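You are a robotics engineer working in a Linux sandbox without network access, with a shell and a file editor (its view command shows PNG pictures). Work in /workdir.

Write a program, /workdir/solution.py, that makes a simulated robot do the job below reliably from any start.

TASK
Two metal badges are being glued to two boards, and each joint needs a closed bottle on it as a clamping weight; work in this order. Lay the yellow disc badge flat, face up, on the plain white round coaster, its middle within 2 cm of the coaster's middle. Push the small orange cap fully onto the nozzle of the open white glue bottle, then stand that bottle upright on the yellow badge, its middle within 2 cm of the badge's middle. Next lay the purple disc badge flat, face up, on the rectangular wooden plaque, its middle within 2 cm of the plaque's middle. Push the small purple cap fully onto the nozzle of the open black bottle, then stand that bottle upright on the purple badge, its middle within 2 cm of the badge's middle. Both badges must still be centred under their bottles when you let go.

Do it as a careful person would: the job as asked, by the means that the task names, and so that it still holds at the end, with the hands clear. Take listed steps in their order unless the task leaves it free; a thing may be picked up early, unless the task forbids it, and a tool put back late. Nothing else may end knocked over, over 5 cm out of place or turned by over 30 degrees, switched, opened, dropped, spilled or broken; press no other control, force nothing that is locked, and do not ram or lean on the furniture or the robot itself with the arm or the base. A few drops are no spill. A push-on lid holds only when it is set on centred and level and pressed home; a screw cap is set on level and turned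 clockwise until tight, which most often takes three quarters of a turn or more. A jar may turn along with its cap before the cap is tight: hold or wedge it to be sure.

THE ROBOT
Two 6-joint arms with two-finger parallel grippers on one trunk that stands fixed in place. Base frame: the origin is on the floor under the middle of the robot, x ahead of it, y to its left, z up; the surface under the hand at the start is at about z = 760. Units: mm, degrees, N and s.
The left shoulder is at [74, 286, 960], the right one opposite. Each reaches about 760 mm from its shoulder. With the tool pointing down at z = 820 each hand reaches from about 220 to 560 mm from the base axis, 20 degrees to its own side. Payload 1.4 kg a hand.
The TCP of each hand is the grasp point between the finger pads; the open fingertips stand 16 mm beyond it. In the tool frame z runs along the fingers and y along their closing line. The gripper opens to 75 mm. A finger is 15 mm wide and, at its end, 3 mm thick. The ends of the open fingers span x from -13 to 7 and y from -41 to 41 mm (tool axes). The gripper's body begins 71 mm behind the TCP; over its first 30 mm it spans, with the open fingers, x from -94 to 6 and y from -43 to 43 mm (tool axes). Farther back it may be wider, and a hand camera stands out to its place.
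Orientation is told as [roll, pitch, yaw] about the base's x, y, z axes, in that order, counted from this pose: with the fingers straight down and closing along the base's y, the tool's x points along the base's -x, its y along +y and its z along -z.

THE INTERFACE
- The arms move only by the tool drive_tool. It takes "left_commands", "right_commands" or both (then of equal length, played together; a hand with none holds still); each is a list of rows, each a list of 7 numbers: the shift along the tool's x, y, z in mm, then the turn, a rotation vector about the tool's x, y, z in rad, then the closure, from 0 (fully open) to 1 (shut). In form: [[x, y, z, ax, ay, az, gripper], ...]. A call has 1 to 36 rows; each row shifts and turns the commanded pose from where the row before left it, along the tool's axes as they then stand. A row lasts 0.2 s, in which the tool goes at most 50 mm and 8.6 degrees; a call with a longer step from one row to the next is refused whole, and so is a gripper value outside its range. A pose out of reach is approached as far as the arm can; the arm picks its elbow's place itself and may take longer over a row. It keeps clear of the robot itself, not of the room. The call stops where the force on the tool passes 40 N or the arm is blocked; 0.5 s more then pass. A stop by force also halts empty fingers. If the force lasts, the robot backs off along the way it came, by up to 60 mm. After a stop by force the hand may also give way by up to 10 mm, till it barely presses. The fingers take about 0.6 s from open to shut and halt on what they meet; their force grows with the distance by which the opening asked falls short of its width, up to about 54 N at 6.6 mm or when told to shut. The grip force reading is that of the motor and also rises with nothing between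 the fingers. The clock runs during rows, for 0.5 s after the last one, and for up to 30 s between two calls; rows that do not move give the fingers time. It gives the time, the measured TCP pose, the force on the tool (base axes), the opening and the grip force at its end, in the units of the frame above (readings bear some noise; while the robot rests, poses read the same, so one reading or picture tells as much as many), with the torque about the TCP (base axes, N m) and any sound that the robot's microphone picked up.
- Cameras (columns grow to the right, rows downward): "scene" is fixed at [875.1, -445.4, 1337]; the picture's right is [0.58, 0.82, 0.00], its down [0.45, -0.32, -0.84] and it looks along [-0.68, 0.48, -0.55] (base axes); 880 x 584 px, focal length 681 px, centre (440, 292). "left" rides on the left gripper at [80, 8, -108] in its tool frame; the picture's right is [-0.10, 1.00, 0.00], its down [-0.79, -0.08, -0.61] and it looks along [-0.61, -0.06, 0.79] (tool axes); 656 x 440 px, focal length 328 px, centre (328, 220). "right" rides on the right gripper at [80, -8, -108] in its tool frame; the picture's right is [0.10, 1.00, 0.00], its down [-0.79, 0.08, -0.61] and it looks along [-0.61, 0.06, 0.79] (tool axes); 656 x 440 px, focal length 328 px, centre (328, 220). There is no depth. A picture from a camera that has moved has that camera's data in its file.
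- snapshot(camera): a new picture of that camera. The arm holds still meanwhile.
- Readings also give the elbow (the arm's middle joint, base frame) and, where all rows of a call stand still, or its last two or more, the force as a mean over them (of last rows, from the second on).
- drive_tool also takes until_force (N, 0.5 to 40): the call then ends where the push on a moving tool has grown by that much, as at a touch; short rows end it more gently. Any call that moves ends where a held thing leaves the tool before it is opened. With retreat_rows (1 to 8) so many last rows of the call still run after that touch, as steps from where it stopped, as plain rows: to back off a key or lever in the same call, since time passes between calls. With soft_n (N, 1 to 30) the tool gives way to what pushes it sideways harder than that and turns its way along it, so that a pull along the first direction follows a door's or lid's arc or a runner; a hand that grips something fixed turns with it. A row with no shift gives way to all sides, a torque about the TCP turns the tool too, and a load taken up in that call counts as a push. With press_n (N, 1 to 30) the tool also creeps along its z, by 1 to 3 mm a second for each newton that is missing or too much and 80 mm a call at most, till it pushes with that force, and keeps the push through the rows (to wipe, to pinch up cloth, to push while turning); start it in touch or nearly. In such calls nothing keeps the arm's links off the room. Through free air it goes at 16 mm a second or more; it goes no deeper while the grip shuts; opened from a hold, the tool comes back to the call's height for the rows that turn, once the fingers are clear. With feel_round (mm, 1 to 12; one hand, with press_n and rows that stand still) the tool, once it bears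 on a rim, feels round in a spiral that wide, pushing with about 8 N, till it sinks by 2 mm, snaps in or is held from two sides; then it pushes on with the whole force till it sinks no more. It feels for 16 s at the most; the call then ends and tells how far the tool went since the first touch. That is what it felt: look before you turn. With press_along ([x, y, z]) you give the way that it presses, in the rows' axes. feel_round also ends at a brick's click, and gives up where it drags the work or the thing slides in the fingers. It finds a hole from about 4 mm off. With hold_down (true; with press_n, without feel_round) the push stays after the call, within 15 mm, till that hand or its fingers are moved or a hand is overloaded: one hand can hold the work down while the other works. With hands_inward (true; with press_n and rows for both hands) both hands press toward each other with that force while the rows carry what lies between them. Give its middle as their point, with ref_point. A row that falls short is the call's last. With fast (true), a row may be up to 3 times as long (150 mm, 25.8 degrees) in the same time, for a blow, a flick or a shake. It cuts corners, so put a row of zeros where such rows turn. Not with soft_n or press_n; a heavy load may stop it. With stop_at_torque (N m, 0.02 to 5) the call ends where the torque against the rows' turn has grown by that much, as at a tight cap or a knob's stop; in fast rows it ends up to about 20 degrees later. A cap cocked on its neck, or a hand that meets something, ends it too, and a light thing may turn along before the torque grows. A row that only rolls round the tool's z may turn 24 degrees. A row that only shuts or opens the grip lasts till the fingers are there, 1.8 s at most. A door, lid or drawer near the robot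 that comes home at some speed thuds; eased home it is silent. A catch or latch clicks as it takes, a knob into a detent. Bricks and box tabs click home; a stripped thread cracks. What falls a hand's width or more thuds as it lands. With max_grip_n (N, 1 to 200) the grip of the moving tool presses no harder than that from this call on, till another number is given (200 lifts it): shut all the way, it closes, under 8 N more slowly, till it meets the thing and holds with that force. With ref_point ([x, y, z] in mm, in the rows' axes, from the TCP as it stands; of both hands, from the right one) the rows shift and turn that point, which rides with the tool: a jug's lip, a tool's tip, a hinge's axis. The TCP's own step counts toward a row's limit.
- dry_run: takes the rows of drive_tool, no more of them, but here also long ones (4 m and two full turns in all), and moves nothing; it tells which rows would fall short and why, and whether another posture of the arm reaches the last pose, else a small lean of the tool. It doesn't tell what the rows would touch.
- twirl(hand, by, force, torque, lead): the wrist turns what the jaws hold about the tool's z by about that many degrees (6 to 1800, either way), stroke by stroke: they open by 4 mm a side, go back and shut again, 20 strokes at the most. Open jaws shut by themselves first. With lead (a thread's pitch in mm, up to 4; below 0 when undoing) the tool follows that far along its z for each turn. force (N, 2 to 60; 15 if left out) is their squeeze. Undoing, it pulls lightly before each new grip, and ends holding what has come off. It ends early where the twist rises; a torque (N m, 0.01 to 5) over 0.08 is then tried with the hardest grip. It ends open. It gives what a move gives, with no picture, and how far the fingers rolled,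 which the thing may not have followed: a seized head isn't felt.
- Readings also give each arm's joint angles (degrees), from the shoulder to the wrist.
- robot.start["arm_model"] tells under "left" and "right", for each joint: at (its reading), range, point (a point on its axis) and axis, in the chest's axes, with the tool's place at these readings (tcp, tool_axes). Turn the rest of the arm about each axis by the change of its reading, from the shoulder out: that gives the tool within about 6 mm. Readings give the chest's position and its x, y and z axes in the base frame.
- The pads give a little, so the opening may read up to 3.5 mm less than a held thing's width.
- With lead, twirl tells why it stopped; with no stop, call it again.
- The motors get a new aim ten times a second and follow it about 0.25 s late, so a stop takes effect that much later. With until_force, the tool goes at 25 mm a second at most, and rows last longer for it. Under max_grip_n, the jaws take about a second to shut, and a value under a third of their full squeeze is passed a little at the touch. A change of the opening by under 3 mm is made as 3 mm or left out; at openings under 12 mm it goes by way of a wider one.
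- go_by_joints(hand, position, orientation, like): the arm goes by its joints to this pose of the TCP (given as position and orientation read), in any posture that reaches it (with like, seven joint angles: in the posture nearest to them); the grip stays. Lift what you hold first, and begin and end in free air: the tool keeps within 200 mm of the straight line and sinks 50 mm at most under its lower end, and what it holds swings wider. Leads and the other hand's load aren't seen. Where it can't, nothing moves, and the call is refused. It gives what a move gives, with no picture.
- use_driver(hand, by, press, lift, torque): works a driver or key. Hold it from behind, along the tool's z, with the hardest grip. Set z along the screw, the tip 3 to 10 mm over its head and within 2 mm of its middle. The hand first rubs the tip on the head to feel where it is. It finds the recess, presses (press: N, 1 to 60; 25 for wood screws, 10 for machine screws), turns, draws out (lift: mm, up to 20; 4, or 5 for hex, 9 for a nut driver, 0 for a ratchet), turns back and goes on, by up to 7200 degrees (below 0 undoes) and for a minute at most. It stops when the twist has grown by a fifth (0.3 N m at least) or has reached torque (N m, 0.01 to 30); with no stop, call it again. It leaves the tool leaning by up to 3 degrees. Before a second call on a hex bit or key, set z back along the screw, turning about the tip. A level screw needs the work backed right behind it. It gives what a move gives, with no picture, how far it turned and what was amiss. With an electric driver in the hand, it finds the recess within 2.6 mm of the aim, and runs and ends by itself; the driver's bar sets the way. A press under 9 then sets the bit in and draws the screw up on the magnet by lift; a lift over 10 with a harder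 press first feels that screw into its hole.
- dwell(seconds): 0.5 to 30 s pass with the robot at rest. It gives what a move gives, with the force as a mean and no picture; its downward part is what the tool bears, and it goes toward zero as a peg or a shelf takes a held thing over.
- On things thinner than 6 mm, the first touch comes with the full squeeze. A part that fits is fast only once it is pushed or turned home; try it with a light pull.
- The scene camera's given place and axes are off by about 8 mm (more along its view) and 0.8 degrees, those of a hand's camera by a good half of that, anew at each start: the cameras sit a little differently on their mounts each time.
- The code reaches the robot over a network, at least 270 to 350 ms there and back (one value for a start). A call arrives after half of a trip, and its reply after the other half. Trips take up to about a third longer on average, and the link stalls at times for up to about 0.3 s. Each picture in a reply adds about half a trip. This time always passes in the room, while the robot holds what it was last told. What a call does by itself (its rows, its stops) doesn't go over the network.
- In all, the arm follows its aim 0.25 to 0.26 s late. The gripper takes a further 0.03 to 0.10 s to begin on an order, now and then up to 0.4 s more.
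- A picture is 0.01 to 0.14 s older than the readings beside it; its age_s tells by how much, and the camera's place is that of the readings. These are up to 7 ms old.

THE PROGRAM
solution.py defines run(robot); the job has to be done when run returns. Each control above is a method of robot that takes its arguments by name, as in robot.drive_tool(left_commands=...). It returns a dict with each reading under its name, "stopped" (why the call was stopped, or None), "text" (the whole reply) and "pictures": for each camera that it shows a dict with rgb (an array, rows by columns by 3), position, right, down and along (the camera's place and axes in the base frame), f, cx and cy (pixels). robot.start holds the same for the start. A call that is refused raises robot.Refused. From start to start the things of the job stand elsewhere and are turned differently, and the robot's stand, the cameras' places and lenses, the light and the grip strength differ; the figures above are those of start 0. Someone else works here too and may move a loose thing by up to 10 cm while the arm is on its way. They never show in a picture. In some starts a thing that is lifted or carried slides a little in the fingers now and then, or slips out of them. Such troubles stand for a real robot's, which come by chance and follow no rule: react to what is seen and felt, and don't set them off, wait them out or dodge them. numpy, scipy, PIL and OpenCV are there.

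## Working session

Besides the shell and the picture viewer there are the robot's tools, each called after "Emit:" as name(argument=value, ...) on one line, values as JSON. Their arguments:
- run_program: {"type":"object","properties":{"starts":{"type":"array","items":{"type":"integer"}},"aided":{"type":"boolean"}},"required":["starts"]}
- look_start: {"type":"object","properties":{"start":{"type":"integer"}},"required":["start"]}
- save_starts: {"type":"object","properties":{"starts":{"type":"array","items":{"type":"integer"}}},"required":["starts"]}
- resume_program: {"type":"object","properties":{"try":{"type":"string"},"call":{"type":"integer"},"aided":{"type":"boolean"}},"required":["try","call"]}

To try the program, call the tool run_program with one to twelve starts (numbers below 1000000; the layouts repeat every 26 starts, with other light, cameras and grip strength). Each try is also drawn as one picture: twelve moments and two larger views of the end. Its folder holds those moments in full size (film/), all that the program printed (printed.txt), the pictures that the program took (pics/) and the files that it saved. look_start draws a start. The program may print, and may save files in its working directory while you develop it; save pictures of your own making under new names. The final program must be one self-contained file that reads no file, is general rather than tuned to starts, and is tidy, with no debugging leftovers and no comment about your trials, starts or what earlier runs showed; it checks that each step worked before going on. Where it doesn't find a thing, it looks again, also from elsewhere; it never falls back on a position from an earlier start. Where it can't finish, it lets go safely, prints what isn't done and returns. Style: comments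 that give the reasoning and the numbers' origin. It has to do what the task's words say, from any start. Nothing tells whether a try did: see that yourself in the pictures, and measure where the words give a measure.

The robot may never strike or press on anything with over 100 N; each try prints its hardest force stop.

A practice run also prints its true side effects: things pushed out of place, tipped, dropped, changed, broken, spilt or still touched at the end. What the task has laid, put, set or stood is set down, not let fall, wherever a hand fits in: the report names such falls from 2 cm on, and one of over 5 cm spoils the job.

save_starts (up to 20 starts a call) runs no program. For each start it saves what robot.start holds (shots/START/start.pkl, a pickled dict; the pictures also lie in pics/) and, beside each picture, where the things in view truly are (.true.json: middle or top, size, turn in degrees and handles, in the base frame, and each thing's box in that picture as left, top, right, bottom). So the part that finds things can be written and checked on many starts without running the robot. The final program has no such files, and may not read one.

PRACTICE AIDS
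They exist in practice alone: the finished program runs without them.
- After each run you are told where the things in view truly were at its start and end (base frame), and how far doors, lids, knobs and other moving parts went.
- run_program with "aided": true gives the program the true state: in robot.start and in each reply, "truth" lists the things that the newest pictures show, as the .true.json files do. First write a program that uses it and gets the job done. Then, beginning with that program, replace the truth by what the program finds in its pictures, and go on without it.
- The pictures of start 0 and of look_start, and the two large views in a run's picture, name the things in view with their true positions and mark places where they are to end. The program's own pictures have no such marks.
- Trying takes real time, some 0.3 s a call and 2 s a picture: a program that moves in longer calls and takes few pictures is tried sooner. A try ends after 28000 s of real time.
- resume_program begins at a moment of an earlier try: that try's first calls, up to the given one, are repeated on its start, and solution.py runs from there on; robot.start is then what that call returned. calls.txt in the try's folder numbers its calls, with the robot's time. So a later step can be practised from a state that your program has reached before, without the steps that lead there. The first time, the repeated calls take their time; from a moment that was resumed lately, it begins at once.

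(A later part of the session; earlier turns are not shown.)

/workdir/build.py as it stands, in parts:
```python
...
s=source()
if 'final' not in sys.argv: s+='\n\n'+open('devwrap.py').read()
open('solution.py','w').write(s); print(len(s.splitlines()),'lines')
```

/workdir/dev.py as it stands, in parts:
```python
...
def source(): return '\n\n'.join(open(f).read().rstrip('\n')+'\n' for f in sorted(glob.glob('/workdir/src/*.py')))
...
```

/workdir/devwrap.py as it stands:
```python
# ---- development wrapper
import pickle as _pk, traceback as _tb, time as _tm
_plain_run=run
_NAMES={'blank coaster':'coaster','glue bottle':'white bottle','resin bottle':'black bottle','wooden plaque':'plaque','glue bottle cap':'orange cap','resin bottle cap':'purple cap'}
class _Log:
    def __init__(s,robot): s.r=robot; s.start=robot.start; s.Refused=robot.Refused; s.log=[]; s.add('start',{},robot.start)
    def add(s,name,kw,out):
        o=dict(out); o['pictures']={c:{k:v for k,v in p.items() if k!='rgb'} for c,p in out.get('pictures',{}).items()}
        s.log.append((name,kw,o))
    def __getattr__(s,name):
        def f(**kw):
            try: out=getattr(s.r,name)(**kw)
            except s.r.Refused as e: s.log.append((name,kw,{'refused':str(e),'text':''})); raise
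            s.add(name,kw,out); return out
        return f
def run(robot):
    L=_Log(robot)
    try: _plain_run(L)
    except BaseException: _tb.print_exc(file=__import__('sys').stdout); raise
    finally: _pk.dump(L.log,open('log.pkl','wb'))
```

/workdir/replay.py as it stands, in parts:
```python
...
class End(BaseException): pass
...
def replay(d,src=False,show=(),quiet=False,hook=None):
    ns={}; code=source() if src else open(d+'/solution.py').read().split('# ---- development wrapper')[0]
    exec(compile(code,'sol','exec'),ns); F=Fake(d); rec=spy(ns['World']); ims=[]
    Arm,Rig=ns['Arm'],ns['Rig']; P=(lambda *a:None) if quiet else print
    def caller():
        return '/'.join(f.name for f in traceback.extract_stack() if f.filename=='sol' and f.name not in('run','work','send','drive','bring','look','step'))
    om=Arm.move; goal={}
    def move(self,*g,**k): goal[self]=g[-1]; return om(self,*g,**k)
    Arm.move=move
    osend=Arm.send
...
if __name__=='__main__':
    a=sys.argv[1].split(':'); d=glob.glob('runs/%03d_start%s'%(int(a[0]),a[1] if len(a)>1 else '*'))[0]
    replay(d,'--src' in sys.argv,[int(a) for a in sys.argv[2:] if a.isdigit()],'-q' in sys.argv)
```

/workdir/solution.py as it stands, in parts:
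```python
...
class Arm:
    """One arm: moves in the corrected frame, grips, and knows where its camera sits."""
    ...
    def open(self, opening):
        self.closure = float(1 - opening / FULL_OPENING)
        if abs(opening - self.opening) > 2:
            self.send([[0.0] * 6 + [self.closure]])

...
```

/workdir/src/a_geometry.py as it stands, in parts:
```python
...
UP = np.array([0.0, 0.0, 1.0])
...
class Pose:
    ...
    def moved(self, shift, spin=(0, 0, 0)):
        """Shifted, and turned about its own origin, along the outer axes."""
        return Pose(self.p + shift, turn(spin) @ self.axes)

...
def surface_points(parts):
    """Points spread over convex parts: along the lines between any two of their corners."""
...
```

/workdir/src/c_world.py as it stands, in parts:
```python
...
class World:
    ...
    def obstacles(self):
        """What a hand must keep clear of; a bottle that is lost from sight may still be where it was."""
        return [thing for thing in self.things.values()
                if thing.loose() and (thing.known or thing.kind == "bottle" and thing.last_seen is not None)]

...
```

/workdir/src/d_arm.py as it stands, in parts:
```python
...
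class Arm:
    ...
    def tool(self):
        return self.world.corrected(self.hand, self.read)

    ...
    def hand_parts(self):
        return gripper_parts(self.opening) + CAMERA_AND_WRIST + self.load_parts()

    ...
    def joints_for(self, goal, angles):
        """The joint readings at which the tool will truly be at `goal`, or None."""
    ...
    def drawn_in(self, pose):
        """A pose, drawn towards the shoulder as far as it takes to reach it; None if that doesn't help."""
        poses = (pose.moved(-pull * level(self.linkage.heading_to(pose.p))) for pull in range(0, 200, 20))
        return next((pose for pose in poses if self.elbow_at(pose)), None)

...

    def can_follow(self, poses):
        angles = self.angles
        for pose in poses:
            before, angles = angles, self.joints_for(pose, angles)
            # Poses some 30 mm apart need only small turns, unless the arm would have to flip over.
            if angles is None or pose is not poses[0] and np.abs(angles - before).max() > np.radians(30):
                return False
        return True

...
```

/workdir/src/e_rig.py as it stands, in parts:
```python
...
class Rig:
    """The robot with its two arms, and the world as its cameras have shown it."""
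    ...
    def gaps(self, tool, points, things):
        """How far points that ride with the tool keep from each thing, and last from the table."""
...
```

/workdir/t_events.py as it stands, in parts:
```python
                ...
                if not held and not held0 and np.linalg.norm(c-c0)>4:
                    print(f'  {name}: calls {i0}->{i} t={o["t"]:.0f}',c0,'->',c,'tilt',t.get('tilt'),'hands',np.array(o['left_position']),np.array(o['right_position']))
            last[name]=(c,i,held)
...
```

```bash
cd /workdir && cat > inject.py <<'E'
"""Build a dev solution in which my own wrapper opens the fingers once, to practise recovery.
usage: inject.py START:thing:nth_send:fraction[:extra] ..."""
from dev import *
plan={}
for a in sys.argv[1:]:
    f=a.split(':'); s=pickle.load(open(f'shots/{f[0]}/start.pkl','rb'))
    plan.setdefault(tuple(round(v) for v in s['left_position'][:2]),[]).append((f[1].replace('_',' '),int(f[2]),float(f[3]),float(f[4]) if len(f)>4 else 0))
W=open('devwrap.py').read()+f'''
_PLAN={plan!r}
_log_run=run
def run(robot):
    p=np.array(robot.start['left_position'][:2]); key=min(_PLAN,key=lambda k:np.hypot(*(p-k))); todo=list(_PLAN[key]); count={{}}
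    class R:
        start=robot.start; Refused=robot.Refused; arm=None
        def __getattr__(s,n): return getattr(robot,n)
        def drive_tool(s,**kw):
            arm=R.arm
            if arm.held:
                n=arm.held.name; count[n]=count.get(n,0)+1
                for t in todo:
                    if t[0]==n and t[1]==count[n]:
                        k=arm.hand+'_commands'; rows=[list(r) for r in kw[k]]; a=int(t[2]*len(rows))
                        rows+=[[0.0]*6+[1.0] for _ in range(max(0,min(36,a+9)-len(rows)))]
                        for r in rows[a:a+4]: r[6]=max(0.0,1-(arm.opening+(t[3] or 20))/75)
                        kw[k]=rows; print('INJECTED drop of',n,'row',a,'of',len(rows))
            return robot.drive_tool(**kw)
    send=Arm.send
    def s2(self,rows,**k): R.arm=self; return send(self,rows,**k)
    Arm.send=s2
    _log_run(R())
'''
open('solution.py','w').write(source()+'\n\n'+W); print(plan)
E
python3 replay.py 14:14 | cut -c1-150 | sed -n 1,75p
```

```text
  0 LOOK scene  err [ 0.1 -1.2  2.1  0.4  0.  -0. ] bbe[5.4 8. ] ocp[4.3 4.4] pcp[3.6 4. ] ybe[2.6 3.6] pbe[4.8 4.9] cr[2.9 4.6](0.81) pe[3.9 5.2]  UN
  0 LOOK left  err [ 2.6  0.3 -0.   1.7 -2.1 -3.9] bbe[3.6 3.9] ocp[2. 2.] pcp[1.3 1.9] ybe[0.3 2. ] pbe[3.  2.1] cr[0.6 3. ] pe[2.2 3.1]  UNKNOWN ['w
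  0 LOOK right  err [ 2.7 -0.3 -0.7 -0.7  0.3 -1.5] wbe[-1.6  2.5] bbe[1.7 2.8] ocp[0.5 1.9] pcp[-0.3  1.9] ybe[-1.2  1.7] pbe[1.3 1.9] cr[-0.9  2.4] 
Bringing the yellow badge to the coaster.
  1 r t5 n11 take/park/go_to_outlook/travel/move tcp [ 287.4 -406.2 1019.3] miss [ 0.8 -0.7 -0.7] [ 0.   0.2 -0.1] F [-1.9  2.4 -0.9] w 75.0
  2 l t6 n1 take/open tcp [ 294.6  160.3 1014.6] went [ 0.   0.1 -0. ] F [0.3 0.1 0.2] w 70.0
  3 l t8 n8 take/travel/move tcp [397.6 227.9 820.9] miss [-1.1  1.6 -0.8] [0.1 0.2 0.2] F [-1.3  0.5  2.1] w 70.0
  4 LOOK left take/see err [ 0.7  0.9  1.9  2.8 -2.1 -3.3] ocp[0.8 2.4] pcp[0.  2.2] ybe[-0.8  2.1] pbe[1.5 3.6] cr[-0.2  2.9] 
  5 l t11 n5 take/move tcp [407.1 223.9 779.6] miss [-1.   1.3 -1. ] [ 0.3  0.5 -0. ] F [-4.9  1.7  2.9] w 70.0
  6 LOOK left take/see err [ 1.9  2.3  1.5  2.8 -2.2 -3.2] ocp[1.3 2.5] pcp[0.5 2.2] ybe[-0.1  1.8] cr[0.5 2.6] 
  7 l t14 n6 take/settle/move tcp [408.2 222.1 780.4] miss [-0.6 -0.3 -0.3] [0.2 0.3 0.2] F [-0.5  0.2  1.1] w 70.0
  8 l t15 n2 take/lower/move tcp [409.2 222.8 777.4] miss [0.3 0.4 2.7] [0.2 0.3 0.2] F [ 0.5 -0.2  3.8] w 69.8
  9 l t17 n2 take/relax tcp [409.4 223.1 777.7] went [0.2 0.3 0.3] F [-0.9 -0.1  1. ] w 69.8
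 10 l t20 n3 take/shut tcp [409.5 223.2 777.7] went [0.1 0.2 0. ] F [ 0.  -0.1  0.5] w 36.9
 11 l t22 n5 take/move tcp [409.  223.  798.2] miss [-0.4 -0.2 -1.5] [ 0.1  0.2 -0. ] F [ 1.  -0.5 -1.5] w 36.9
 12 LOOK left take err [ 0.5  0.9  1.5  2.9 -2.  -3.3] ocp[1.1 2.4] pcp[0.3 1.9] pbe[2.1 5.2](0.80) cr[0.2 2.8] pe[1.1 2.9]  HELD err [-0.3  1.8 -0.2]
 13 LOOK scene  err [-2.1 -1.   0.4  0.3 -0.1 -0.2] wbe[-0.3  2.8](0.80) bbe[2.  4.2](0.84) cr[0.3 2.8] 
 14 l t26 n6 <genexpr>/set_down/travel/move tcp [498.3 183.4 804.1] miss [-1.2  0.5 -2.1] [0.3 0.2 0. ] F [-7.   2.3  1.2] w 36.9
 15 LOOK left <genexpr>/set_down/see err [ 1.8  1.4  1.3  3.  -1.9 -3.3] cr[1.3 2. ] pe[1.4 3.5]  HELD err [ 1.1  2.5 -0.3] tilt true 1 est 0.4 fit [-
 16 l t28 n4 <genexpr>/set_down/move tcp [498.7 181.8 788.3] miss [-1.6 -0.3 -0. ] [-0.1  0.5 -0.3] F [-1.6  0.8  1.7] w 36.9
 17 LOOK left <genexpr>/set_down err [ 1.8  1.4  1.4  3.1 -1.9 -3.3] cr[1.3 1.9] pe[1.5 3.6]  HELD err [ 0.8  1.9 -0.4] tilt true 1 est 0.7 fit [-0.2 
 18 l t31 n3 <genexpr>/set_down/lower/move tcp [500.9 182.5 781.8] miss [0.6 0.4 2.5] [ 0.2  0.3 -0. ] F [-0.7  0.   2.7] w 36.9
 19 l t32 n2 <genexpr>/set_down/relax tcp [501.1 182.4 782.3] went [ 0.2 -0.1  0.5] F [-0.2  0.3  0.1] w 36.9
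 20 l t33 n1 <genexpr>/set_down/open tcp [501.1 182.5 782.2] went [ 0.   0.1 -0.1] F [ 0.5 -0.2 -0. ] w 44.8
 21 l t35 n5 <genexpr>/set_down/move tcp [490.3 186.  825.5] miss [-1.1  1.  -1.8] [0.  0.5 0.1] F [-0.1  0.  -2.4] w 44.8
 22 LOOK left <genexpr>/set_down err [ 1.   0.8  0.7  3.1 -1.8 -3.5] pcp[1.3 2.3] ybe[0.7 2.6] cr[1.1 2.9] pe[1.1 4.1] 
Bringing the orange cap to the white bottle.
 23 l t38 n6 take/travel/move tcp [391.7  50.3 832. ] miss [-0.8  0.2 -1.5] [ 0.1  0.3 -0.1] F [ 2.6 -0.8 -1.6] w 44.8
 24 LOOK left take/see err [ 4.8  2.3 -1.2  2.1 -3.1 -3.6] ocp[1.4 5.4] pcp[1.3 4.5] ybe[0.5 4.4] pbe[2. 7.] cr[1.3 4.9] pe[0.6 6.2] 
 25 l t41 n4 take/move tcp [400.1  46.7 782.8] miss [ 0.   0.3 -0.7] [0.2 0.2 0.1] F [-2.7  3.2  1.5] w 44.8
 26 LOOK left take/see err [ 4.9  1.9 -0.4  1.9 -2.7 -3.8] ocp[0.9 5.1] pcp[0.9 4.1] pbe[0.8 7.2] pe[-0.9  6. ] 
 27 l t43 n1 take/relax tcp [401.1  47.  783.6] went [0.6 0.1 1.1] F [ 0.3  0.5 -0.6] w 44.8
 28 l t46 n3 take/shut tcp [401.   47.1 783.4] went [-0.   0.1 -0.2] F [ 0.2 -0.1 -0.2] w 15.2
 29 l t48 n5 take/move tcp [399.9  48.4 803.8] miss [-1.2  1.3 -1.6] [0.2 0.2 0. ] F [-0.3 -0.8 -3.3] w 15.2
 30 LOOK left take err [ 3.9  1.8 -1.3  1.9 -2.7 -4. ] pcp[0.8 4.4] pbe[1.1 6.4] pe[-0.8  6.2]  HELD err [ 2.3  4.8 -1.9] tilt true 0 est 1.3 fit [-1.
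 31 LOOK scene  err [ 1.8  0.4  0.1  0.3 -0.  -0.5] wbe[0.4 4.1] pcp[0.5 4.5] ybe[0.1 4.2] cr[0.3 4.5] pe[-0.6  5.6] 
 32 l t55 n22 push_on/travel/move tcp [496.8 303.7 948.6] miss [-0.8 -0.3 -0.7] [ 0.1 -0.   0.4] F [-1.7 -0.2 -0.9] w 15.2
 33 LOOK left push_on/see err [-0.   4.3  1.1  2.9 -1.1 -4. ] wbe[1.  5.3] ybe[0.7 4.7] cr[1. 5.]  HELD err [-1.1  5.8  0.4] tilt true 1 est 2.5 fit [
 34 l t57 n4 push_on/move tcp [501.1 304.8 936. ] miss [ 1.3 -0.4  2.6] [ 0.3 -0.1 -0.4] F [-7.3  0.3 -2.5] w 15.2
 35 LOOK left push_on/see err [ 0.5  5.4  1.1  2.8 -1.2 -4.1] wbe[1.5 5.2] ybe[0.8 4.6] cr[1.2 4.9]  HELD err [-0.5  5.1  1.3] tilt true 2 est 0.3 fit
 36 l t60 n5 push_on/settle/move tcp [499.6 304.4 932.1] miss [-0.6 -0.7 -1.4] [ 0.1  0.3 -0.1] F [-5.8  0.5 -0.6] w 15.2
 37 l t61 n2 push_on/move tcp [500.7 305.7 925.3] miss [0.5 0.7 1.8] [-0.   0.1  0.1] F [0.8 0.4 2.1] w 15.2
 38 l t62 n2 push_on/move tcp [501.3 304.6 919.6] miss [ 1.1 -0.5  2.1] [-0.   0.1  0. ] F [0.  0.6 1.8] w 15.2
 39 l t64 n1 push_on/move tcp [500.2 305.8 913.6] miss [0.  0.7 3.1] [-0.   0.4  0.1] F [ 1.3 -0.4  0.2] w 15.2
 40 l t65 n2 push_on/move tcp [499.7 304.8 908. ] miss [-0.5 -0.3  3.5] [-0.   0.3 -0.2] F [6.6 0.  2. ] w 15.2
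 41 LOOK left push_on err [ 0.2  5.7  0.5  2.8 -1.2 -4. ] wbe[1.6 5.3] ybe[1.  4.8] cr[1.3 5.1]  HELD err [-0.6  5.5  1. ] tilt true 2 est 0.1 fit [-0
 42 l t68 n8 push_on/press tcp [498.4 306.5 905.1] went [-1.   1.2 -1.9] F [-0.6 -0.1  6.8] w 15.2 heard: snap
 43 l t70 n5 push_on/press tcp [498.3 305.4 904.4] went [-0.1 -1.1 -0.7] F [-2.1  0.4 10.3] w 15.2
 44 l t73 n10 push_on/press tcp [500.7 305.5 906.6] went [2.3 0.1 2.2] F [-4.9 -0.2 -1.6] w 15.2
 45 l t74 n1 push_on/relax tcp [500.3 306.3 906.5] went [-0.4  0.8 -0.1] F [-6.3 -0.4 -3.4] w 15.2
 46 l t76 n1 push_on/open tcp [501.  306.5 905.8] went [ 0.7  0.2 -0.7] F [ 1.4  0.  -0.5] w 45.2
 47 l t77 n4 push_on/move tcp [490.2 306.2 956. ] miss [-0.7 -0.2  0.2] [0.1 0.  0. ] F [ 0.7 -0.6 -2.2] w 45.2
 48 LOOK left push_on/see err [ 0.3  4.8  0.8  2.8 -1.1 -4.1] wbe[1.8 5.7] ybe[1. 5.] cr[1.3 5.2] 
Bringing the white bottle to the yellow badge.
 49 l t80 n1 take/open tcp [490.1 305.7 958.2] went [0.1 0.2 1.1] F [-2.1 -0.6 -2.5] w 75.0
 50 l t82 n6 take/travel/move tcp [427.7 304.9 875.3] miss [1.1 0.1 3.6] [-0.   0.1 -0.2] F [3.3 0.9 0.2] w 75.0
 51 LOOK left take/see err [ 0.2  6.3  2.2  3.7 -1.1 -2.7] wbe[2.3 5.2] ybe[1.2 4.7] cr[1.8 4.8] 
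 52 l t84 n5 take/move tcp [490.7 306.2 846.5] miss [-1.5  1.1 -0.1] [0.  0.1 0.1] F [-5.1 -1.5  0.2] w 75.0
 53 LOOK left take/see err [ 0.3  5.4  2.7  3.8 -1.  -2.8] wbe[1.7 5.4] ybe[1.3 4.7] cr[1.8 4.9] 
 54 l t86 n1 take/relax tcp [490.2 307.2 846.9] went [-0.2  1.1  0.7] F [ 0.5  0.6 -0.7] w 75.0
 55 l t90 n3 take/shut tcp [488.7 305.9 846.2] went [-1.5 -1.3 -0.7] F [ 0.7 -0.  -0.4] w 47.6
 56 l t92 n6 take/move tcp [486.9 305.7 867.6] miss [-1.8 -0.3 -0.6] [-0.   0.7 -0.1] F [ 3.8  0.4 -5.5] w 47.6
 57 LOOK left take err [-0.2  5.7  2.   3.8 -0.9 -2.9] ybe[1.3 4.7] cr[1.9 4.9]  HELD err [1.2 5.1 0.8] tilt true 1 est 0.8 fit [-0.3 -0.  -1. ] sup 0
 58 LOOK scene  err [ 2.9  1.1 -0.   0.3 -0.  -0.5]  
 59 l t96 n7 <genexpr>/set_down/travel/move tcp [490.9 239.6 879. ] miss [-2.1  0.8 -1.4] [ 0.1  0.5 -0.2] F [-3.6  0.9 -2.2] w 47.6
 60 LOOK left <genexpr>/set_down/see err [ 1.   6.   3.1  3.9 -1.7 -2.7] ybe[1.4 5.1] cr[1.8 5.3] pe[0.6 6.2]  HELD err [1.2 5.6 1.4] tilt true 0 est 
 61 l t99 n4 <genexpr>/set_down/travel/move tcp [489.3 188.9 875.5] miss [-2.7  1.1 -1.6] [ 0.   0.7 -0.2] F [-4.7  1.4 -2.4] w 47.6
 62 LOOK left <genexpr>/set_down err [ 1.6  4.9  2.3  3.7 -2.  -2.8] ybe[1.4 4.9] pe[0.6 6.2]  HELD err [1.3 5.2 0.4] tilt true 1 est 0.6 fit [-0.3  0
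 63 l t102 n4 <genexpr>/set_down/move tcp [492.4 187.9 864.2] miss [0.4 0.2 2.1] [0.  0.  0.1] F [0.  0.5 0.3] w 47.6
 64 LOOK left <genexpr>/set_down err [ 1.6  4.4  2.6  3.8 -1.8 -2.8] cr[1.9 5.4] pe[0.6 6.4]  HELD err [2.  4.8 0.7] tilt true 0 est 0.3 fit [-0.2  0.
 65 l t105 n3 <genexpr>/set_down/lower/move tcp [493.4 186.9 855.8] miss [ 1.3 -0.8  2.7] [-0.1 -0.1  0. ] F [ 1.1 -0.3  1.8] w 47.6
 66 l t106 n2 <genexpr>/set_down/relax tcp [493.5 187.4 856.2] went [0.1 0.5 0.4] F [ 2.2 -0.5 -1. ] w 47.6
 67 l t107 n1 <genexpr>/set_down/open tcp [493.3 187.3 856. ] went [-0.2 -0.1 -0.2] F [ 1.2 -0.4 -0.8] w 74.6
 68 l t109 n6 <genexpr>/set_down/move tcp [432.7 203.7 885.4] miss [ 2.3 -0.1  4.4] [-0.2 -0.6  0. ] F [ 5.8 -1.8 -1.6] w 74.6
 69 LOOK left <genexpr>/set_down err [ 2.2  5.   3.   3.7 -1.9 -2.8] wbe[1.5 5.3] pcp[1.9 5.3] cr[2.2 5.5] pe[0.9 5.9] 
```

```bash
cd /workdir && python3 inject.py 14:orange_cap:1:1.0 15:orange_cap:2:0.3 16:purple_cap:2:0.15 17:yellow_badge:2:0.5 17:purple_badge:2:0.3 18:white_bottle:2:0.5:27 19:black_bottle:2:0.3:27
```

```text
{(294, 159): [('orange cap', 1, 1.0, 0)], (302, 139): [('orange cap', 2, 0.3, 0)], (293, 161): [('purple cap', 2, 0.15, 0)], (271, 450): [('yellow badge', 2, 0.5, 0), ('purple badge', 2, 0.3, 0)], (297, 153): [('white bottle', 2, 0.5, 27.0)], (251, 472): [('black bottle', 2, 0.3, 27.0)]}
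```

Emit:
run_program(starts=[14,15,16,17,18,19], aided=true)

```text
start 14: the program ran to its end; ended at 316 s after 192 calls; force stops 0; side effects: none; picture: runs/015_start14/film.png
truly, at the start (base frame, mm): badge blank middle [410.0, 220.0, 763.0], turned -90.0 degrees; blank coaster middle [500.0, 180.0, 762.0], turned -90.0 degrees; glue bottle middle [500.0, 300.0, 832.0], turned -90.0 degrees; badge blank middle [400.0, -70.0, 763.0], turned -90.0 degrees; wooden plaque middle [500.0, -20.0, 767.0], turned -90.0 degrees; resin bottle middle [500.0, -160.0, 832.0], turned -90.0 degrees; resin bottle cap middle [400.0, 120.0, 773.0], turned -90.0 degrees; glue bottle cap middle [400.0, 40.0, 773.0], turned -90.0 degrees
truly, at the end (base frame, mm): badge blank middle [500.0, 180.0, 767.0], turned -80.0 degrees; blank coaster middle [500.0, 180.0, 762.0], turned -90.0 degrees; glue bottle middle [503.0, 178.0, 842.0], turned -105.0 degrees; wooden plaque middle [500.0, -20.0, 767.0], turned -90.0 degrees; resin bottle middle [504.0, -19.0, 852.0], turned -75.0 degrees; glue bottle cap middle [503.0, 178.0, 905.0], turned -65.0 degrees; order card middle [620.0, 410.0, 760.0], turned -86.0 degrees
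truly, parts that move: flamingo pencil pouch zip slider slides from 0 (shut) to 209 (open) mm: 0 at the start, 0 to 0 on the way, 0 at the end; flamingo pencil pouch flap turns from 0 (shut) to 40 (open) degrees: -0 at the start, -0 to -0 on the way, -0 at the end; mailer lid turns from 0 (shut) to 115 (open) degrees: 105 at the start, 105 to 105 on the way, 105 at the end
Bringing the yellow badge to the coaster.
Bringing the orange cap to the white bottle.
INJECTED drop of orange cap row 5 of 14
Setback: the orange cap has slipped out of the fingers.
Setting the orange cap right.
Bringing the orange cap to the white bottle.
Bringing the white bottle to the yellow badge.
Bringing the purple badge to the plaque.
Bringing the purple cap to the black bottle.
Bringing the black bottle to the purple badge.
Done: both badges are centred on their boards, each under its closed bottle.

start 15: the program ran to its end; ended at 121 s after 65 calls; force stops 0; side effects: none; picture: runs/015_start15/film.png
truly, at the start (base frame, mm): badge blank middle [410.0, 170.0, 763.0], turned -90.0 degrees; blank coaster middle [500.0, 130.0, 762.0], turned -90.0 degrees; glue bottle middle [500.0, 250.0, 832.0], turned -90.0 degrees; badge blank middle [400.0, -120.0, 763.0], turned -90.0 degrees; wooden plaque middle [500.0, -70.0, 767.0], turned -90.0 degrees; resin bottle middle [500.0, -210.0, 832.0], turned -90.0 degrees; resin bottle cap middle [400.0, 70.0, 773.0], turned -90.0 degrees; glue bottle cap middle [400.0, -10.0, 773.0], turned -90.0 degrees
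truly, at the end (base frame, mm): badge blank middle [500.0, 131.0, 767.0], turned -90.0 degrees; blank coaster middle [500.0, 130.0, 762.0], turned -90.0 degrees; glue bottle middle [500.0, 250.0, 832.0], turned -90.0 degrees; badge blank middle [400.0, -120.0, 763.0], turned -90.0 degrees; wooden plaque middle [500.0, -70.0, 767.0], turned -90.0 degrees; resin bottle middle [500.0, -210.0, 832.0], turned -90.0 degrees; mailer box middle [500.0, 630.0, 790.0], turned -90.0 degrees; order card middle [620.0, 360.0, 760.0], turned -86.0 degrees; resin bottle cap middle [400.0, 70.0, 773.0], turned -90.0 degrees
truly, parts that move: flamingo pencil pouch zip slider slides from 0 (shut) to 209 (open) mm: 0 at the start, 0 to 0 on the way, 0 at the end; flamingo pencil pouch flap turns from 0 (shut) to 40 (open) degrees: -0 at the start, -0 to -0 on the way, -0 at the end
Bringing the yellow badge to the coaster.
Bringing the orange cap to the white bottle.
INJECTED drop of orange cap row 6 of 23
Setback: the orange cap has slipped out of the fingers.
Setting the orange cap right.
Setback: no hand can take the orange cap.
Setting the orange cap right.
Setback: the left hand has no free way.
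Setting the orange cap right.
Setback: the left hand has no free way.
Setting the orange cap right.
Setback: the left hand has no free way.
Setting the orange cap right.
Setback: the left hand has no free way.
Setting the orange cap right.
Setback: the left hand has no free way.
Setting the orange cap right.
Setback: the left hand has no free way.
Setting the orange cap right.
Setback: the left hand has no free way.
Setting the orange cap right.
Setback: the left hand has no free way.
Setting the orange cap right.
Setback: the left hand has no free way.
Setting the orange cap right.
Setback: the left hand has no free way.
Setting the orange cap right.
Setback: the left hand has no free way.
Setting the orange cap right.
Setback: the left hand has no free way.
Setting the orange cap right.
Setback: the left hand has no free way.
Setting the orange cap right.
Setback: the left hand has no free way.
Setting the orange cap right.
Setback: the left hand has no free way.
Setting the orange cap right.
Setback: the left hand has no free way.
Setting the orange cap right.
Setback: the left hand has no free way.
Setting the orange cap right.
Setback: the left hand has no free way.
Setting the orange cap right.
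Setback: the left hand has no free way.
Setting the orange cap right.
Setback: the left hand has no free way.
Setting the orange cap right.
Setback: the left hand has no free way.
Setting the orange cap right.
Setback: the left hand has no free way.
Setting the orange cap right.
Setback: the left hand has no free way.
Setting the orange cap right.
Setback: the left hand has no free way.
Setting the orange cap right.
Setback: the left hand has no free way.
Setting the orange cap right.
Setback: the left hand has no free way.
Setting the orange cap right.
Setback: the left hand has no free way.
Not done: the orange cap is not on the white bottle.
Not done: the white bottle is not on the yellow badge.
Not done: the purple badge is not on the plaque.
Not done: the purple cap is not on the black bottle.
Not done: the black bottle is not on the purple badge.

start 16: the program ran to its end; ended at 311 s after 193 calls; force stops 0; side effects: none; picture: runs/015_start16/film.png
truly, at the start (base frame, mm): badge blank middle [410.0, 220.0, 763.0], turned -90.0 degrees; blank coaster middle [500.0, 180.0, 762.0], turned -90.0 degrees; glue bottle middle [500.0, 300.0, 832.0], turned -90.0 degrees; badge blank middle [400.0, -70.0, 763.0], turned -90.0 degrees; wooden plaque middle [500.0, -20.0, 767.0], turned -90.0 degrees; resin bottle middle [500.0, -160.0, 832.0], turned -90.0 degrees; resin bottle cap middle [400.0, 120.0, 773.0], turned -90.0 degrees; glue bottle cap middle [400.0, 40.0, 773.0], turned -90.0 degrees
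truly, at the end (base frame, mm): badge blank middle [501.0, 179.0, 767.0], turned -81.0 degrees; blank coaster middle [500.0, 180.0, 762.0], turned -90.0 degrees; glue bottle middle [502.0, 178.0, 842.0], turned -105.0 degrees; badge blank middle [501.0, -19.0, 777.0], turned -75.0 degrees; wooden plaque middle [500.0, -20.0, 767.0], turned -90.0 degrees; resin bottle middle [502.0, -18.0, 852.0], turned -75.0 degrees; glue bottle cap middle [502.0, 178.0, 905.0], turned -67.0 degrees
truly, parts that move: flamingo pencil pouch zip slider slides from 0 (shut) to 209 (open) mm: 0 at the start, 0 to 0 on the way, 0 at the end; flamingo pencil pouch flap turns from 0 (shut) to 40 (open) degrees: -0 at the start, -0 to -0 on the way, -0 at the end; mailer lid turns from 0 (shut) to 115 (open) degrees: 105 at the start, 105 to 105 on the way, 105 at the end
Bringing the yellow badge to the coaster.
Bringing the orange cap to the white bottle.
Bringing the white bottle to the yellow badge.
Bringing the purple badge to the plaque.
Setback: the purple badge has been moved.
Bringing the purple badge to the plaque.
Bringing the purple cap to the black bottle.
INJECTED drop of purple cap row 3 of 23
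Setback: the purple cap has slipped out of the fingers.
Setting the purple cap right.
Bringing the purple cap to the black bottle.
Bringing the black bottle to the purple badge.
Done: both badges are centred on their boards, each under its closed bottle.

start 17: the program ran to its end; ended at 328 s after 199 calls; force stops 0; side effects: none; picture: runs/015_start17/film.png
truly, at the start (base frame, mm): badge blank middle [410.0, 120.0, 763.0], turned -90.0 degrees; blank coaster middle [500.0, 80.0, 762.0], turned -90.0 degrees; glue bottle middle [500.0, 200.0, 832.0], turned -90.0 degrees; badge blank middle [400.0, -170.0, 763.0], turned -90.0 degrees; wooden plaque middle [500.0, -120.0, 767.0], turned -90.0 degrees; resin bottle middle [500.0, -260.0, 832.0], turned -90.0 degrees; glue bottle cap middle [400.0, -60.0, 773.0], turned -90.0 degrees; resin bottle cap middle [400.0, 20.0, 773.0], turned -90.0 degrees; mailer box middle [500.0, 580.0, 790.0], turned -90.0 degrees; mailer lid middle [608.0, 580.0, 913.0], turned to 105.0 degrees (shut 0.0, open 115.0)
truly, at the end (base frame, mm): badge blank middle [504.0, 76.0, 767.0], turned -91.0 degrees; blank coaster middle [502.0, 75.0, 762.0], turned -89.0 degrees; glue bottle middle [507.0, 73.0, 842.0], turned -104.0 degrees; badge blank middle [498.0, -120.0, 777.0], turned -76.0 degrees; wooden plaque middle [500.0, -120.0, 767.0], turned -90.0 degrees; resin bottle middle [498.0, -121.0, 852.0], turned -73.0 degrees; resin bottle cap middle [498.0, -121.0, 916.0], turned -100.0 degrees; glue bottle cap middle [507.0, 73.0, 905.0], turned -71.0 degrees; order card middle [620.0, 310.0, 760.0], turned -86.0 degrees
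truly, parts that move: mailer lid turns from 0 (shut) to 115 (open) degrees: 105 at the start, 105 to 105 on the way, 105 at the end; flamingo pencil pouch zip slider slides from 0 (shut) to 209 (open) mm: 0 at the start, 0 to 0 on the way, 0 at the end; flamingo pencil pouch flap turns from 0 (shut) to 40 (open) degrees: -0 at the start, -0 to -0 on the way, -0 at the end
Bringing the yellow badge to the coaster.
INJECTED drop of yellow badge row 3 of 12
Setback: the yellow badge has slipped out of the fingers.
Bringing the yellow badge to the coaster.
Bringing the orange cap to the white bottle.
Bringing the white bottle to the yellow badge.
Bringing the purple badge to the plaque.
INJECTED drop of purple badge row 3 of 12
Setback: the purple badge has slipped out of the fingers.
Bringing the purple badge to the plaque.
Bringing the purple cap to the black bottle.
Bringing the black bottle to the purple badge.
Done: both badges are centred on their boards, each under its closed bottle.

start 18: the program ran to its end; ended at 247 s after 157 calls; force stops 0; side effects: none; picture: runs/015_start18/film.png
truly, at the start (base frame, mm): badge blank middle [360.0, 170.0, 763.0], turned -90.0 degrees; blank coaster middle [450.0, 130.0, 762.0], turned -90.0 degrees; glue bottle middle [450.0, 250.0, 832.0], turned -90.0 degrees; badge blank middle [350.0, -120.0, 763.0], turned -90.0 degrees; wooden plaque middle [450.0, -70.0, 767.0], turned -90.0 degrees; resin bottle middle [450.0, -210.0, 832.0], turned -90.0 degrees; resin bottle cap middle [350.0, 70.0, 773.0], turned -90.0 degrees; glue bottle cap middle [350.0, -10.0, 773.0], turned -90.0 degrees; order card middle [570.0, 360.0, 760.0], turned -86.0 degrees
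truly, at the end (base frame, mm): badge blank middle [448.0, 124.0, 767.0], turned -88.0 degrees; blank coaster middle [449.0, 123.0, 762.0], turned -87.0 degrees; glue bottle middle [449.0, 123.0, 842.0], turned -112.0 degrees; badge blank middle [450.0, -71.0, 777.0], turned -92.0 degrees; wooden plaque middle [450.0, -70.0, 767.0], turned -90.0 degrees; resin bottle middle [452.0, -70.0, 852.0], turned -72.0 degrees; glue bottle cap middle [449.0, 123.0, 905.0], turned -73.0 degrees; mailer lid middle [558.0, 630.0, 913.0], turned to 105.0 degrees (shut 0.0, open 115.0); mailer box middle [450.0, 630.0, 790.0], turned -90.0 degrees; resin bottle cap middle [452.0, -70.0, 916.0], turned -99.0 degrees; order card middle [570.0, 360.0, 760.0], turned -86.0 degrees
truly, parts that move: flamingo pencil pouch zip slider slides from 0 (shut) to 209 (open) mm: 0 at the start, 0 to 0 on the way, 0 at the end; flamingo pencil pouch flap turns from 0 (shut) to 40 (open) degrees: -0 at the start, -0 to -0 on the way, -0 at the end; mailer lid turns from 0 (shut) to 115 (open) degrees: 105 at the start, 105 to 105 on the way, 105 at the end
Bringing the yellow badge to the coaster.
Bringing the orange cap to the white bottle.
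Bringing the white bottle to the yellow badge.
INJECTED drop of white bottle row 3 of 12
Setback: the white bottle has slipped out of the fingers.
Bringing the white bottle to the yellow badge.
Bringing the purple badge to the plaque.
Bringing the purple cap to the black bottle.
Bringing the black bottle to the purple badge.
Done: both badges are centred on their boards, each under its closed bottle.

start 19: the program ran to its end; ended at 263 s after 163 calls; force stops 0; side effects: none; picture: runs/015_start19/film.png
truly, at the start (base frame, mm): badge blank middle [410.0, 170.0, 763.0], turned -90.0 degrees; blank coaster middle [500.0, 130.0, 762.0], turned -90.0 degrees; glue bottle middle [500.0, 250.0, 832.0], turned -90.0 degrees; badge blank middle [400.0, -120.0, 763.0], turned -90.0 degrees; wooden plaque middle [500.0, -70.0, 767.0], turned -90.0 degrees; resin bottle middle [500.0, -210.0, 832.0], turned -90.0 degrees; glue bottle cap middle [400.0, -10.0, 773.0], turned -90.0 degrees; resin bottle cap middle [400.0, 70.0, 773.0], turned -90.0 degrees; mailer box middle [500.0, 630.0, 790.0], turned -90.0 degrees; mailer lid middle [608.0, 630.0, 913.0], turned to 105.0 degrees (shut 0.0, open 115.0)
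truly, at the end (base frame, mm): badge blank middle [498.0, 129.0, 767.0], turned -91.0 degrees; blank coaster middle [500.0, 130.0, 762.0], turned -90.0 degrees; glue bottle middle [501.0, 129.0, 842.0], turned -105.0 degrees; badge blank middle [500.0, -72.0, 777.0], turned -91.0 degrees; wooden plaque middle [500.0, -70.0, 767.0], turned -90.0 degrees; resin bottle middle [501.0, -72.0, 852.0], turned -74.0 degrees; glue bottle cap middle [501.0, 129.0, 905.0], turned -69.0 degrees; resin bottle cap middle [501.0, -72.0, 916.0], turned -98.0 degrees; order card middle [620.0, 360.0, 760.0], turned -86.0 degrees
truly, parts that move: mailer lid turns from 0 (shut) to 115 (open) degrees: 105 at the start, 105 to 105 on the way, 105 at the end; flamingo pencil pouch zip slider slides from 0 (shut) to 209 (open) mm: 0 at the start, 0 to 0 on the way, 0 at the end; flamingo pencil pouch flap turns from 0 (shut) to 40 (open) degrees: -0 at the start, -0 to -0 on the way, -0 at the end
Bringing the yellow badge to the coaster.
Bringing the orange cap to the white bottle.
Bringing the white bottle to the yellow badge.
Bringing the purple badge to the plaque.
Bringing the purple cap to the black bottle.
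Bringing the black bottle to the purple badge.
INJECTED drop of black bottle row 3 of 12
Setback: the black bottle has slipped out of the fingers.
Bringing the black bottle to the purple badge.
Done: both badges are centred on their boards, each under its closed bottle.
```

```bash
cd /workdir && python3 t_events.py 15 | grep -v snap | cut -c1-200; python3 replay.py 15:15 | sed -n '/slipped/,$p' | cut -c1-260 | head -30
```

```text
runs/015_start14
runs/015_start15
  heard 32 thud
runs/015_start16
  purple badge: calls 74->75 t=117 [400. -70. 763.] -> [404.  12. 763.] tilt 0 hands [ 292.  404. 1020.] [389. -70. 825.]
runs/015_start17
runs/015_start18
  yellow badge: calls 60->61 t=101 [449. 130. 767.] -> [448. 125. 767.] tilt 0 hands [458. 182. 885.] [ 286. -406. 1018.]
  coaster: calls 60->61 t=101 [450. 130. 762.] -> [449. 125. 762.] tilt 0 hands [458. 182. 885.] [ 286. -406. 1018.]
runs/015_start19
Setback: the orange cap has slipped out of the fingers.
 33 l t57 n1 recover/open tcp [500.  253.3 949.4] went [-0.1 -0.3  0.1] F [ 1.  -0.5  0.2] w 74.6
 34 l t59 n4 recover/move tcp [500.6 253.2 986.7] miss [ 0.6 -0.1 -2.7] [0.  0.3 0. ] F [-5.5  0.9 -3.3] w 74.6
 35 LOOK left recover err [ 3.   2.1  1.7  0.1 -1.5 -0. ] wbe[3.8 3. ] ocp[260.1 524.3](0.82) ybe[3.9 3.1] cr[3.7 2.9] pe[2.9 3.1] 
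 36 LOOK scene recover err [ 0.7 -6.6 -4.1 -0.6  1.  -0.7] bbe[3.4 3.4] pcp[3.5 3. ] ybe[3.9 3. ] pbe[3.6 3.8] cr[3.7 2.7] pe[2.9 2.9] 
Setting the orange cap right.
Setback: no hand can take the orange cap.
 37 LOOK scene recover err [ 0.9 -6.6 -4.  -0.6  1.  -0.7] bbe[3.4 3.3] ocp[-1.3 -0.8] pcp[3.5 3. ] ybe[3.9 3. ] pbe[3.5 3.7] cr[3.7 2.6] pe[3.  2.8] 
Setting the orange cap right.
 38 l t64 n1 set_right/take/open tcp [500.  251.9 986.3] went [ 0.2 -0.3 -2.3] F [-0.9  0.1 -0.4] w 44.5
Setback: the left hand has no free way.
 39 LOOK scene recover err [ 1.  -6.5 -4.  -0.6  1.  -0.7] bbe[3.4 3.2] ocp[-1.3 -0.8] pcp[3.4 3. ] ybe[3.9 3. ] pbe[3.4 3.5] cr[3.7 2.6] pe[3.  2.7] 
Setting the orange cap right.
Setback: the left hand has no free way.
 40 LOOK scene recover err [ 1.2 -6.5 -4.  -0.6  1.  -0.7] bbe[3.4 3.2] ocp[-1.4 -0.8] pcp[3.4 3. ] ybe[3.9 3. ] pbe[3.4 3.4] cr[3.7 2.6] pe[3.  2.7] 
Setting the orange cap right.
Setback: the left hand has no free way.
 41 LOOK scene recover err [ 1.3 -6.5 -3.9 -0.6  1.  -0.7] bbe[3.3 3.1] ocp[-1.4 -0.9] pcp[3.4 2.9] ybe[3.9 3. ] pbe[3.3 3.4] cr[3.7 2.6] pe[2.9 2.7] 
Setting the orange cap right.
Setback: the left hand has no free way.
 42 LOOK scene recover err [ 1.3 -6.5 -4.  -0.6  1.  -0.7] bbe[3.3 3. ] ocp[-1.4 -0.9] pcp[3.4 2.9] ybe[3.9 3. ] pbe[3.3 3.3] cr[3.7 2.6] pe[2.9 2.6] 
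Setting the orange cap right.
Setback: the left hand has no free way.
 43 LOOK scene recover err [ 1.4 -6.4 -4.  -0.6  1.  -0.7] bbe[3.3 3. ] ocp[-1.4 -0.9] pcp[3.4 2.9] ybe[3.9 3. ] pbe[3.3 3.3] cr[3.7 2.6] pe[2.9 2.6] 
Setting the orange cap right.
Setback: the left hand has no free way.
 44 LOOK scene recover err [ 1.5 -6.4 -4.  -0.6  1.  -0.7] bbe[3.3 2.9] ocp[-1.4 -1. ] pcp[3.3 2.9] ybe[3.9 2.9](0.85) pbe[3.3 3.3] cr[3.7 2.5] pe[2.9 2.6] 
Setting the orange cap right.
Setback: the left hand has no free way.
 45 LOOK scene recover err [ 1.5 -6.4 -4.  -0.6  1.  -0.7] bbe[3.3 2.9] ocp[-1.4 -1. ] pcp[3.3 2.9] ybe[3.9 2.9] pbe[3.3 3.3] cr[3.7 2.5] pe[2.9 2.5] 
```

```bash
cd /workdir && python3 replay.py 15:15 -q 35 37 >/dev/null; python3 - <<'E'
import pickle
L=pickle.load(open('runs/015_start15/log.pkl','rb'))
for i in (30,31,32,35,36,37):
    print(i,[ (t['name'],t['centre'],t.get('tilt')) for t in L[i][2].get('truth') or [] if 'cap' in t['name']])
L=pickle.load(open('runs/015_start16/log.pkl','rb'))
last=None
for i,e in enumerate(L):
    t=[(t['centre'],t.get('tilt')) for t in e[2].get('truth') or [] if 'resin bottle cap' in t['name']]
    if t and t!=last and 100<i<150: print(i,t); last=t
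E
```

```text
30 [('glue bottle cap', [400.0, -9.0, 793.0], 0), ('resin bottle cap', [400.0, 70.0, 773.0], 0), ('highlighter cap', [776.0, -52.0, 769.0], 88)]
31 [('glue bottle cap', [400.0, -9.0, 793.0], 0), ('resin bottle cap', [400.0, 70.0, 773.0], 0), ('highlighter cap', [776.0, -52.0, 769.0], 88)]
32 [('resin bottle cap', [400.0, 70.0, 773.0], 0), ('glue bottle cap', [402.0, -11.0, 773.0], 0)]
35 [('resin bottle cap', [400.0, 70.0, 773.0], 0), ('glue bottle cap', [402.0, -11.0, 773.0], 0)]
36 [('resin bottle cap', [400.0, 70.0, 773.0], 0), ('glue bottle cap', [402.0, -11.0, 773.0], 0)]
37 [('resin bottle cap', [400.0, 70.0, 773.0], 0), ('glue bottle cap', [402.0, -11.0, 773.0], 0)]
101 [([400.0, 120.0, 773.0], 0)]
109 [([400.0, 120.0, 774.0], 0)]
110 [([400.0, 121.0, 796.0], 0)]
111 [([400.0, 121.0, 797.0], 0)]
113 [([391.0, 110.0, 773.0], 0)]
126 [([392.0, 109.0, 774.0], 0)]
127 [([393.0, 108.0, 797.0], 1)]
129 [([393.0, 108.0, 798.0], 0)]
130 [([393.0, 108.0, 799.0], 0)]
131 [([393.0, 108.0, 791.0], 0)]
132 [([393.0, 108.0, 785.0], 2)]
133 [([392.0, 108.0, 779.0], 2)]
134 [([393.0, 108.0, 775.0], 2)]
135 [([394.0, 107.0, 774.0], 3)]
137 [([395.0, 107.0, 773.0], 0)]
147 [([395.0, 106.0, 775.0], 0)]
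148 [([395.0, 106.0, 794.0], 0)]
```

View /workdir/pics/v.png

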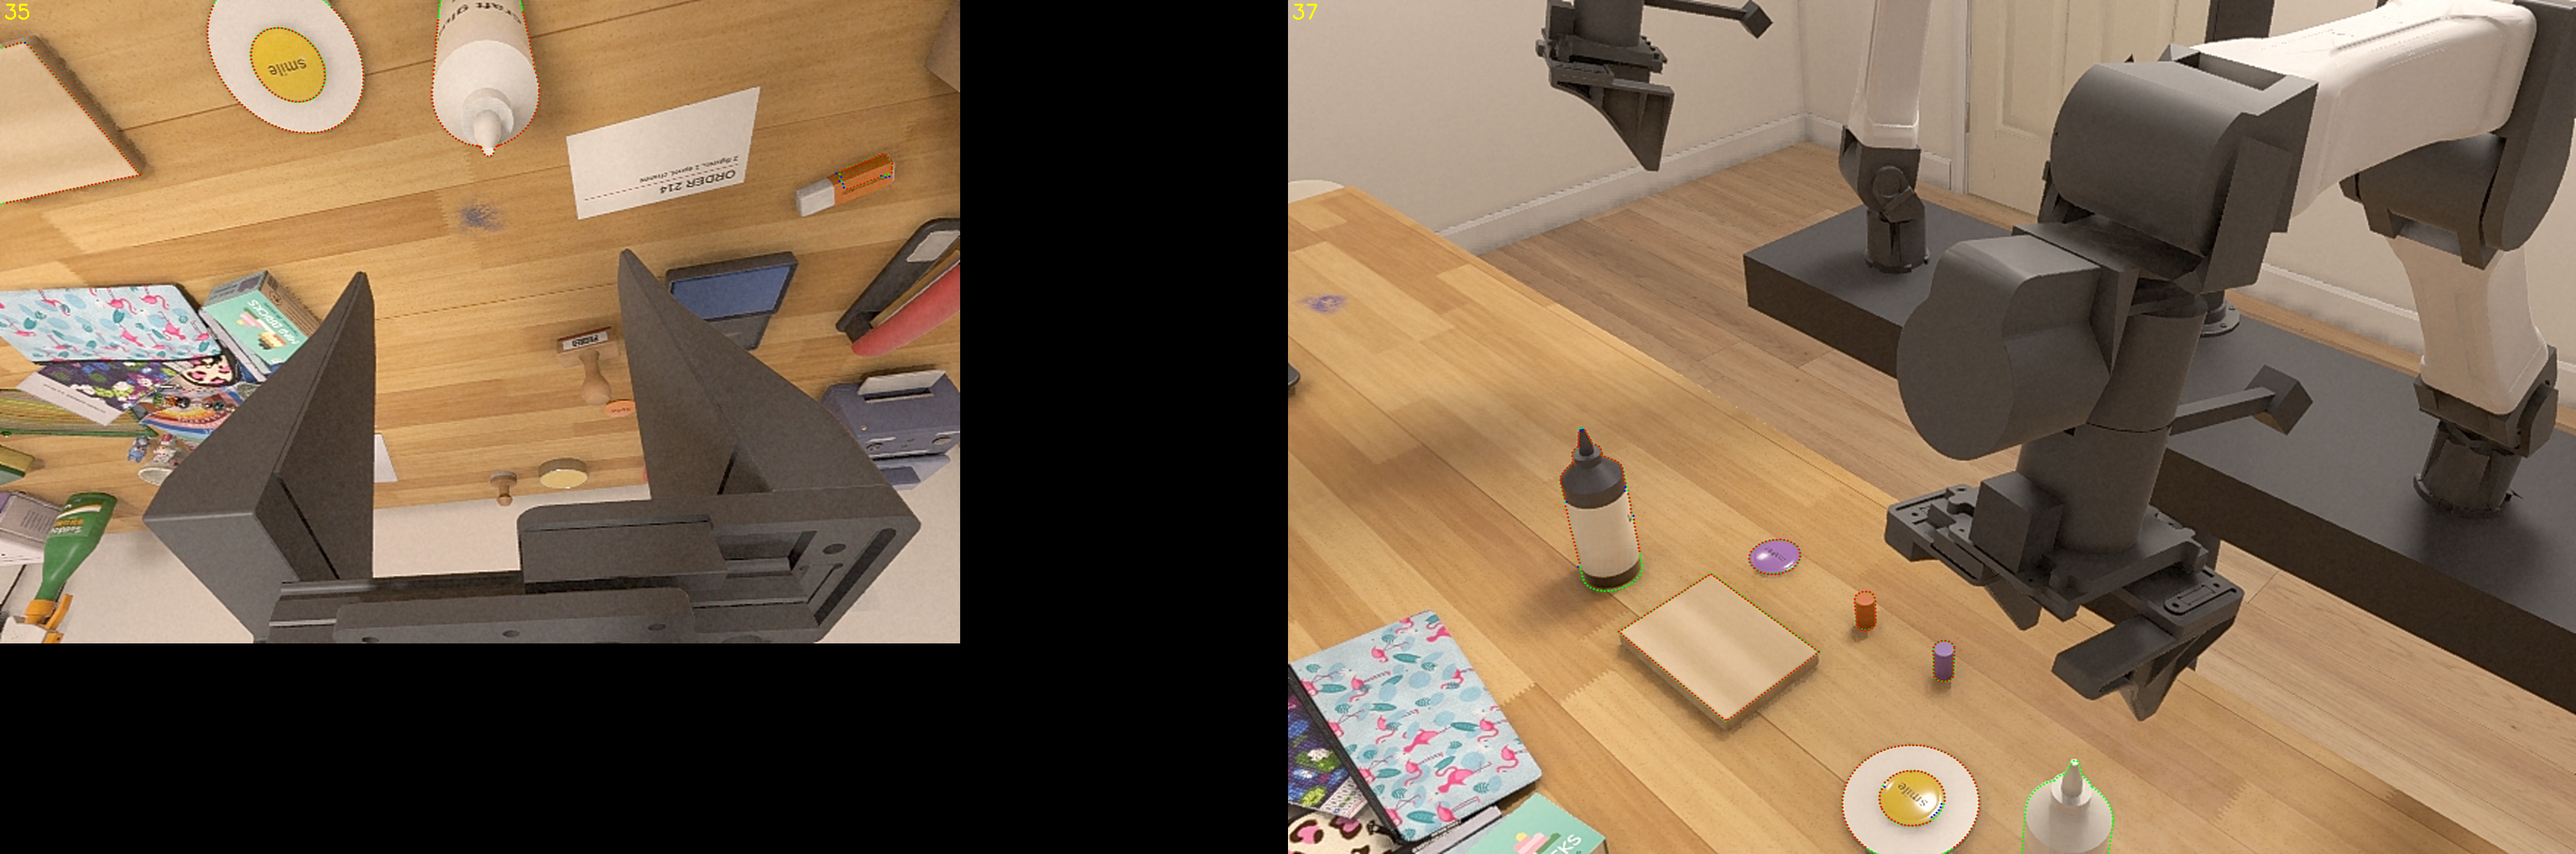

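```bash
cd /workdir && cat > t_travel.py <<'E'
from replay import *
def hook(ns,rig,F,camera,seen,rec):
    if F.i==int(sys.argv[2]):
        globals().update(ns); Rig=ns['Rig']
        ot=Rig.travel
        def travel(self,arm,goal):
            print('start',arm.tool.p,'goal',goal.p,'axes',goal.axes.round(2).tolist(),'joints',np.degrees(arm.angles),np.degrees(arm.joints_for(goal,arm.linkage.rest)))
            pts=surface_points(arm.hand_parts()); th=self.world.obstacles()
            print([t.name for t in th]); print(self.gaps(arm.tool,pts,th),self.gaps(goal,pts,th))
            for z in np.arange(arm.tool.p[2],1090,15):
                e=goal.moved((z-goal.p[2])*UP); d=arm.drawn_in(e); a=arm.joints_for(e,arm.linkage.rest)
                print(z,d and d.p,None if a is None else np.degrees(a))
            oc=arm.can_follow
            def cf(p): r=oc(p); print('can_follow',r); return r
            arm.can_follow=cf
            try: return ot(self,arm,goal)
            finally: raise End('x')
        Rig.travel=travel
a=sys.argv[1].split(':'); replay(glob.glob('runs/%03d_start%s'%(int(a[0]),a[1]))[0],'--src' in sys.argv,quiet=True,hook=hook)
E
python3 t_travel.py 15:15 37
```

```text
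Bringing the yellow badge to the coaster.
Bringing the orange cap to the white bottle.
Setback: the orange cap has slipped out of the fingers.
Setting the orange cap right.
Setback: no hand can take the orange cap.
Setting the orange cap right.
start [500.  251.9 986.3] goal [421.8  10.9 816.1] axes [[0.52, 0.73, -0.44], [0.56, -0.68, -0.47], [-0.64, 0.0, -0.77]] joints [ 6.4 40.8 47.1 80.6 89.7  0.4] [  30.    58.3   58.4   75.4   50.9 -106.7]
['white bottle', 'black bottle', 'orange cap', 'purple cap', 'yellow badge', 'purple badge', 'coaster', 'plaque']
[ 59.9 402.8 308.  248.8 212.4 392.  210.9 300.5 208.9] [ 78.8 143.3  29.8  38.6  46.6  93.9  52.6  31.8  38.7]
986.3278995376473 None None
1001.3278995376473 None None
1016.3278995376473 None None
1031.3278995376472 None None
1046.3278995376472 None None
1061.3278995376472 None None
1076.3278995376472 None None
x
```

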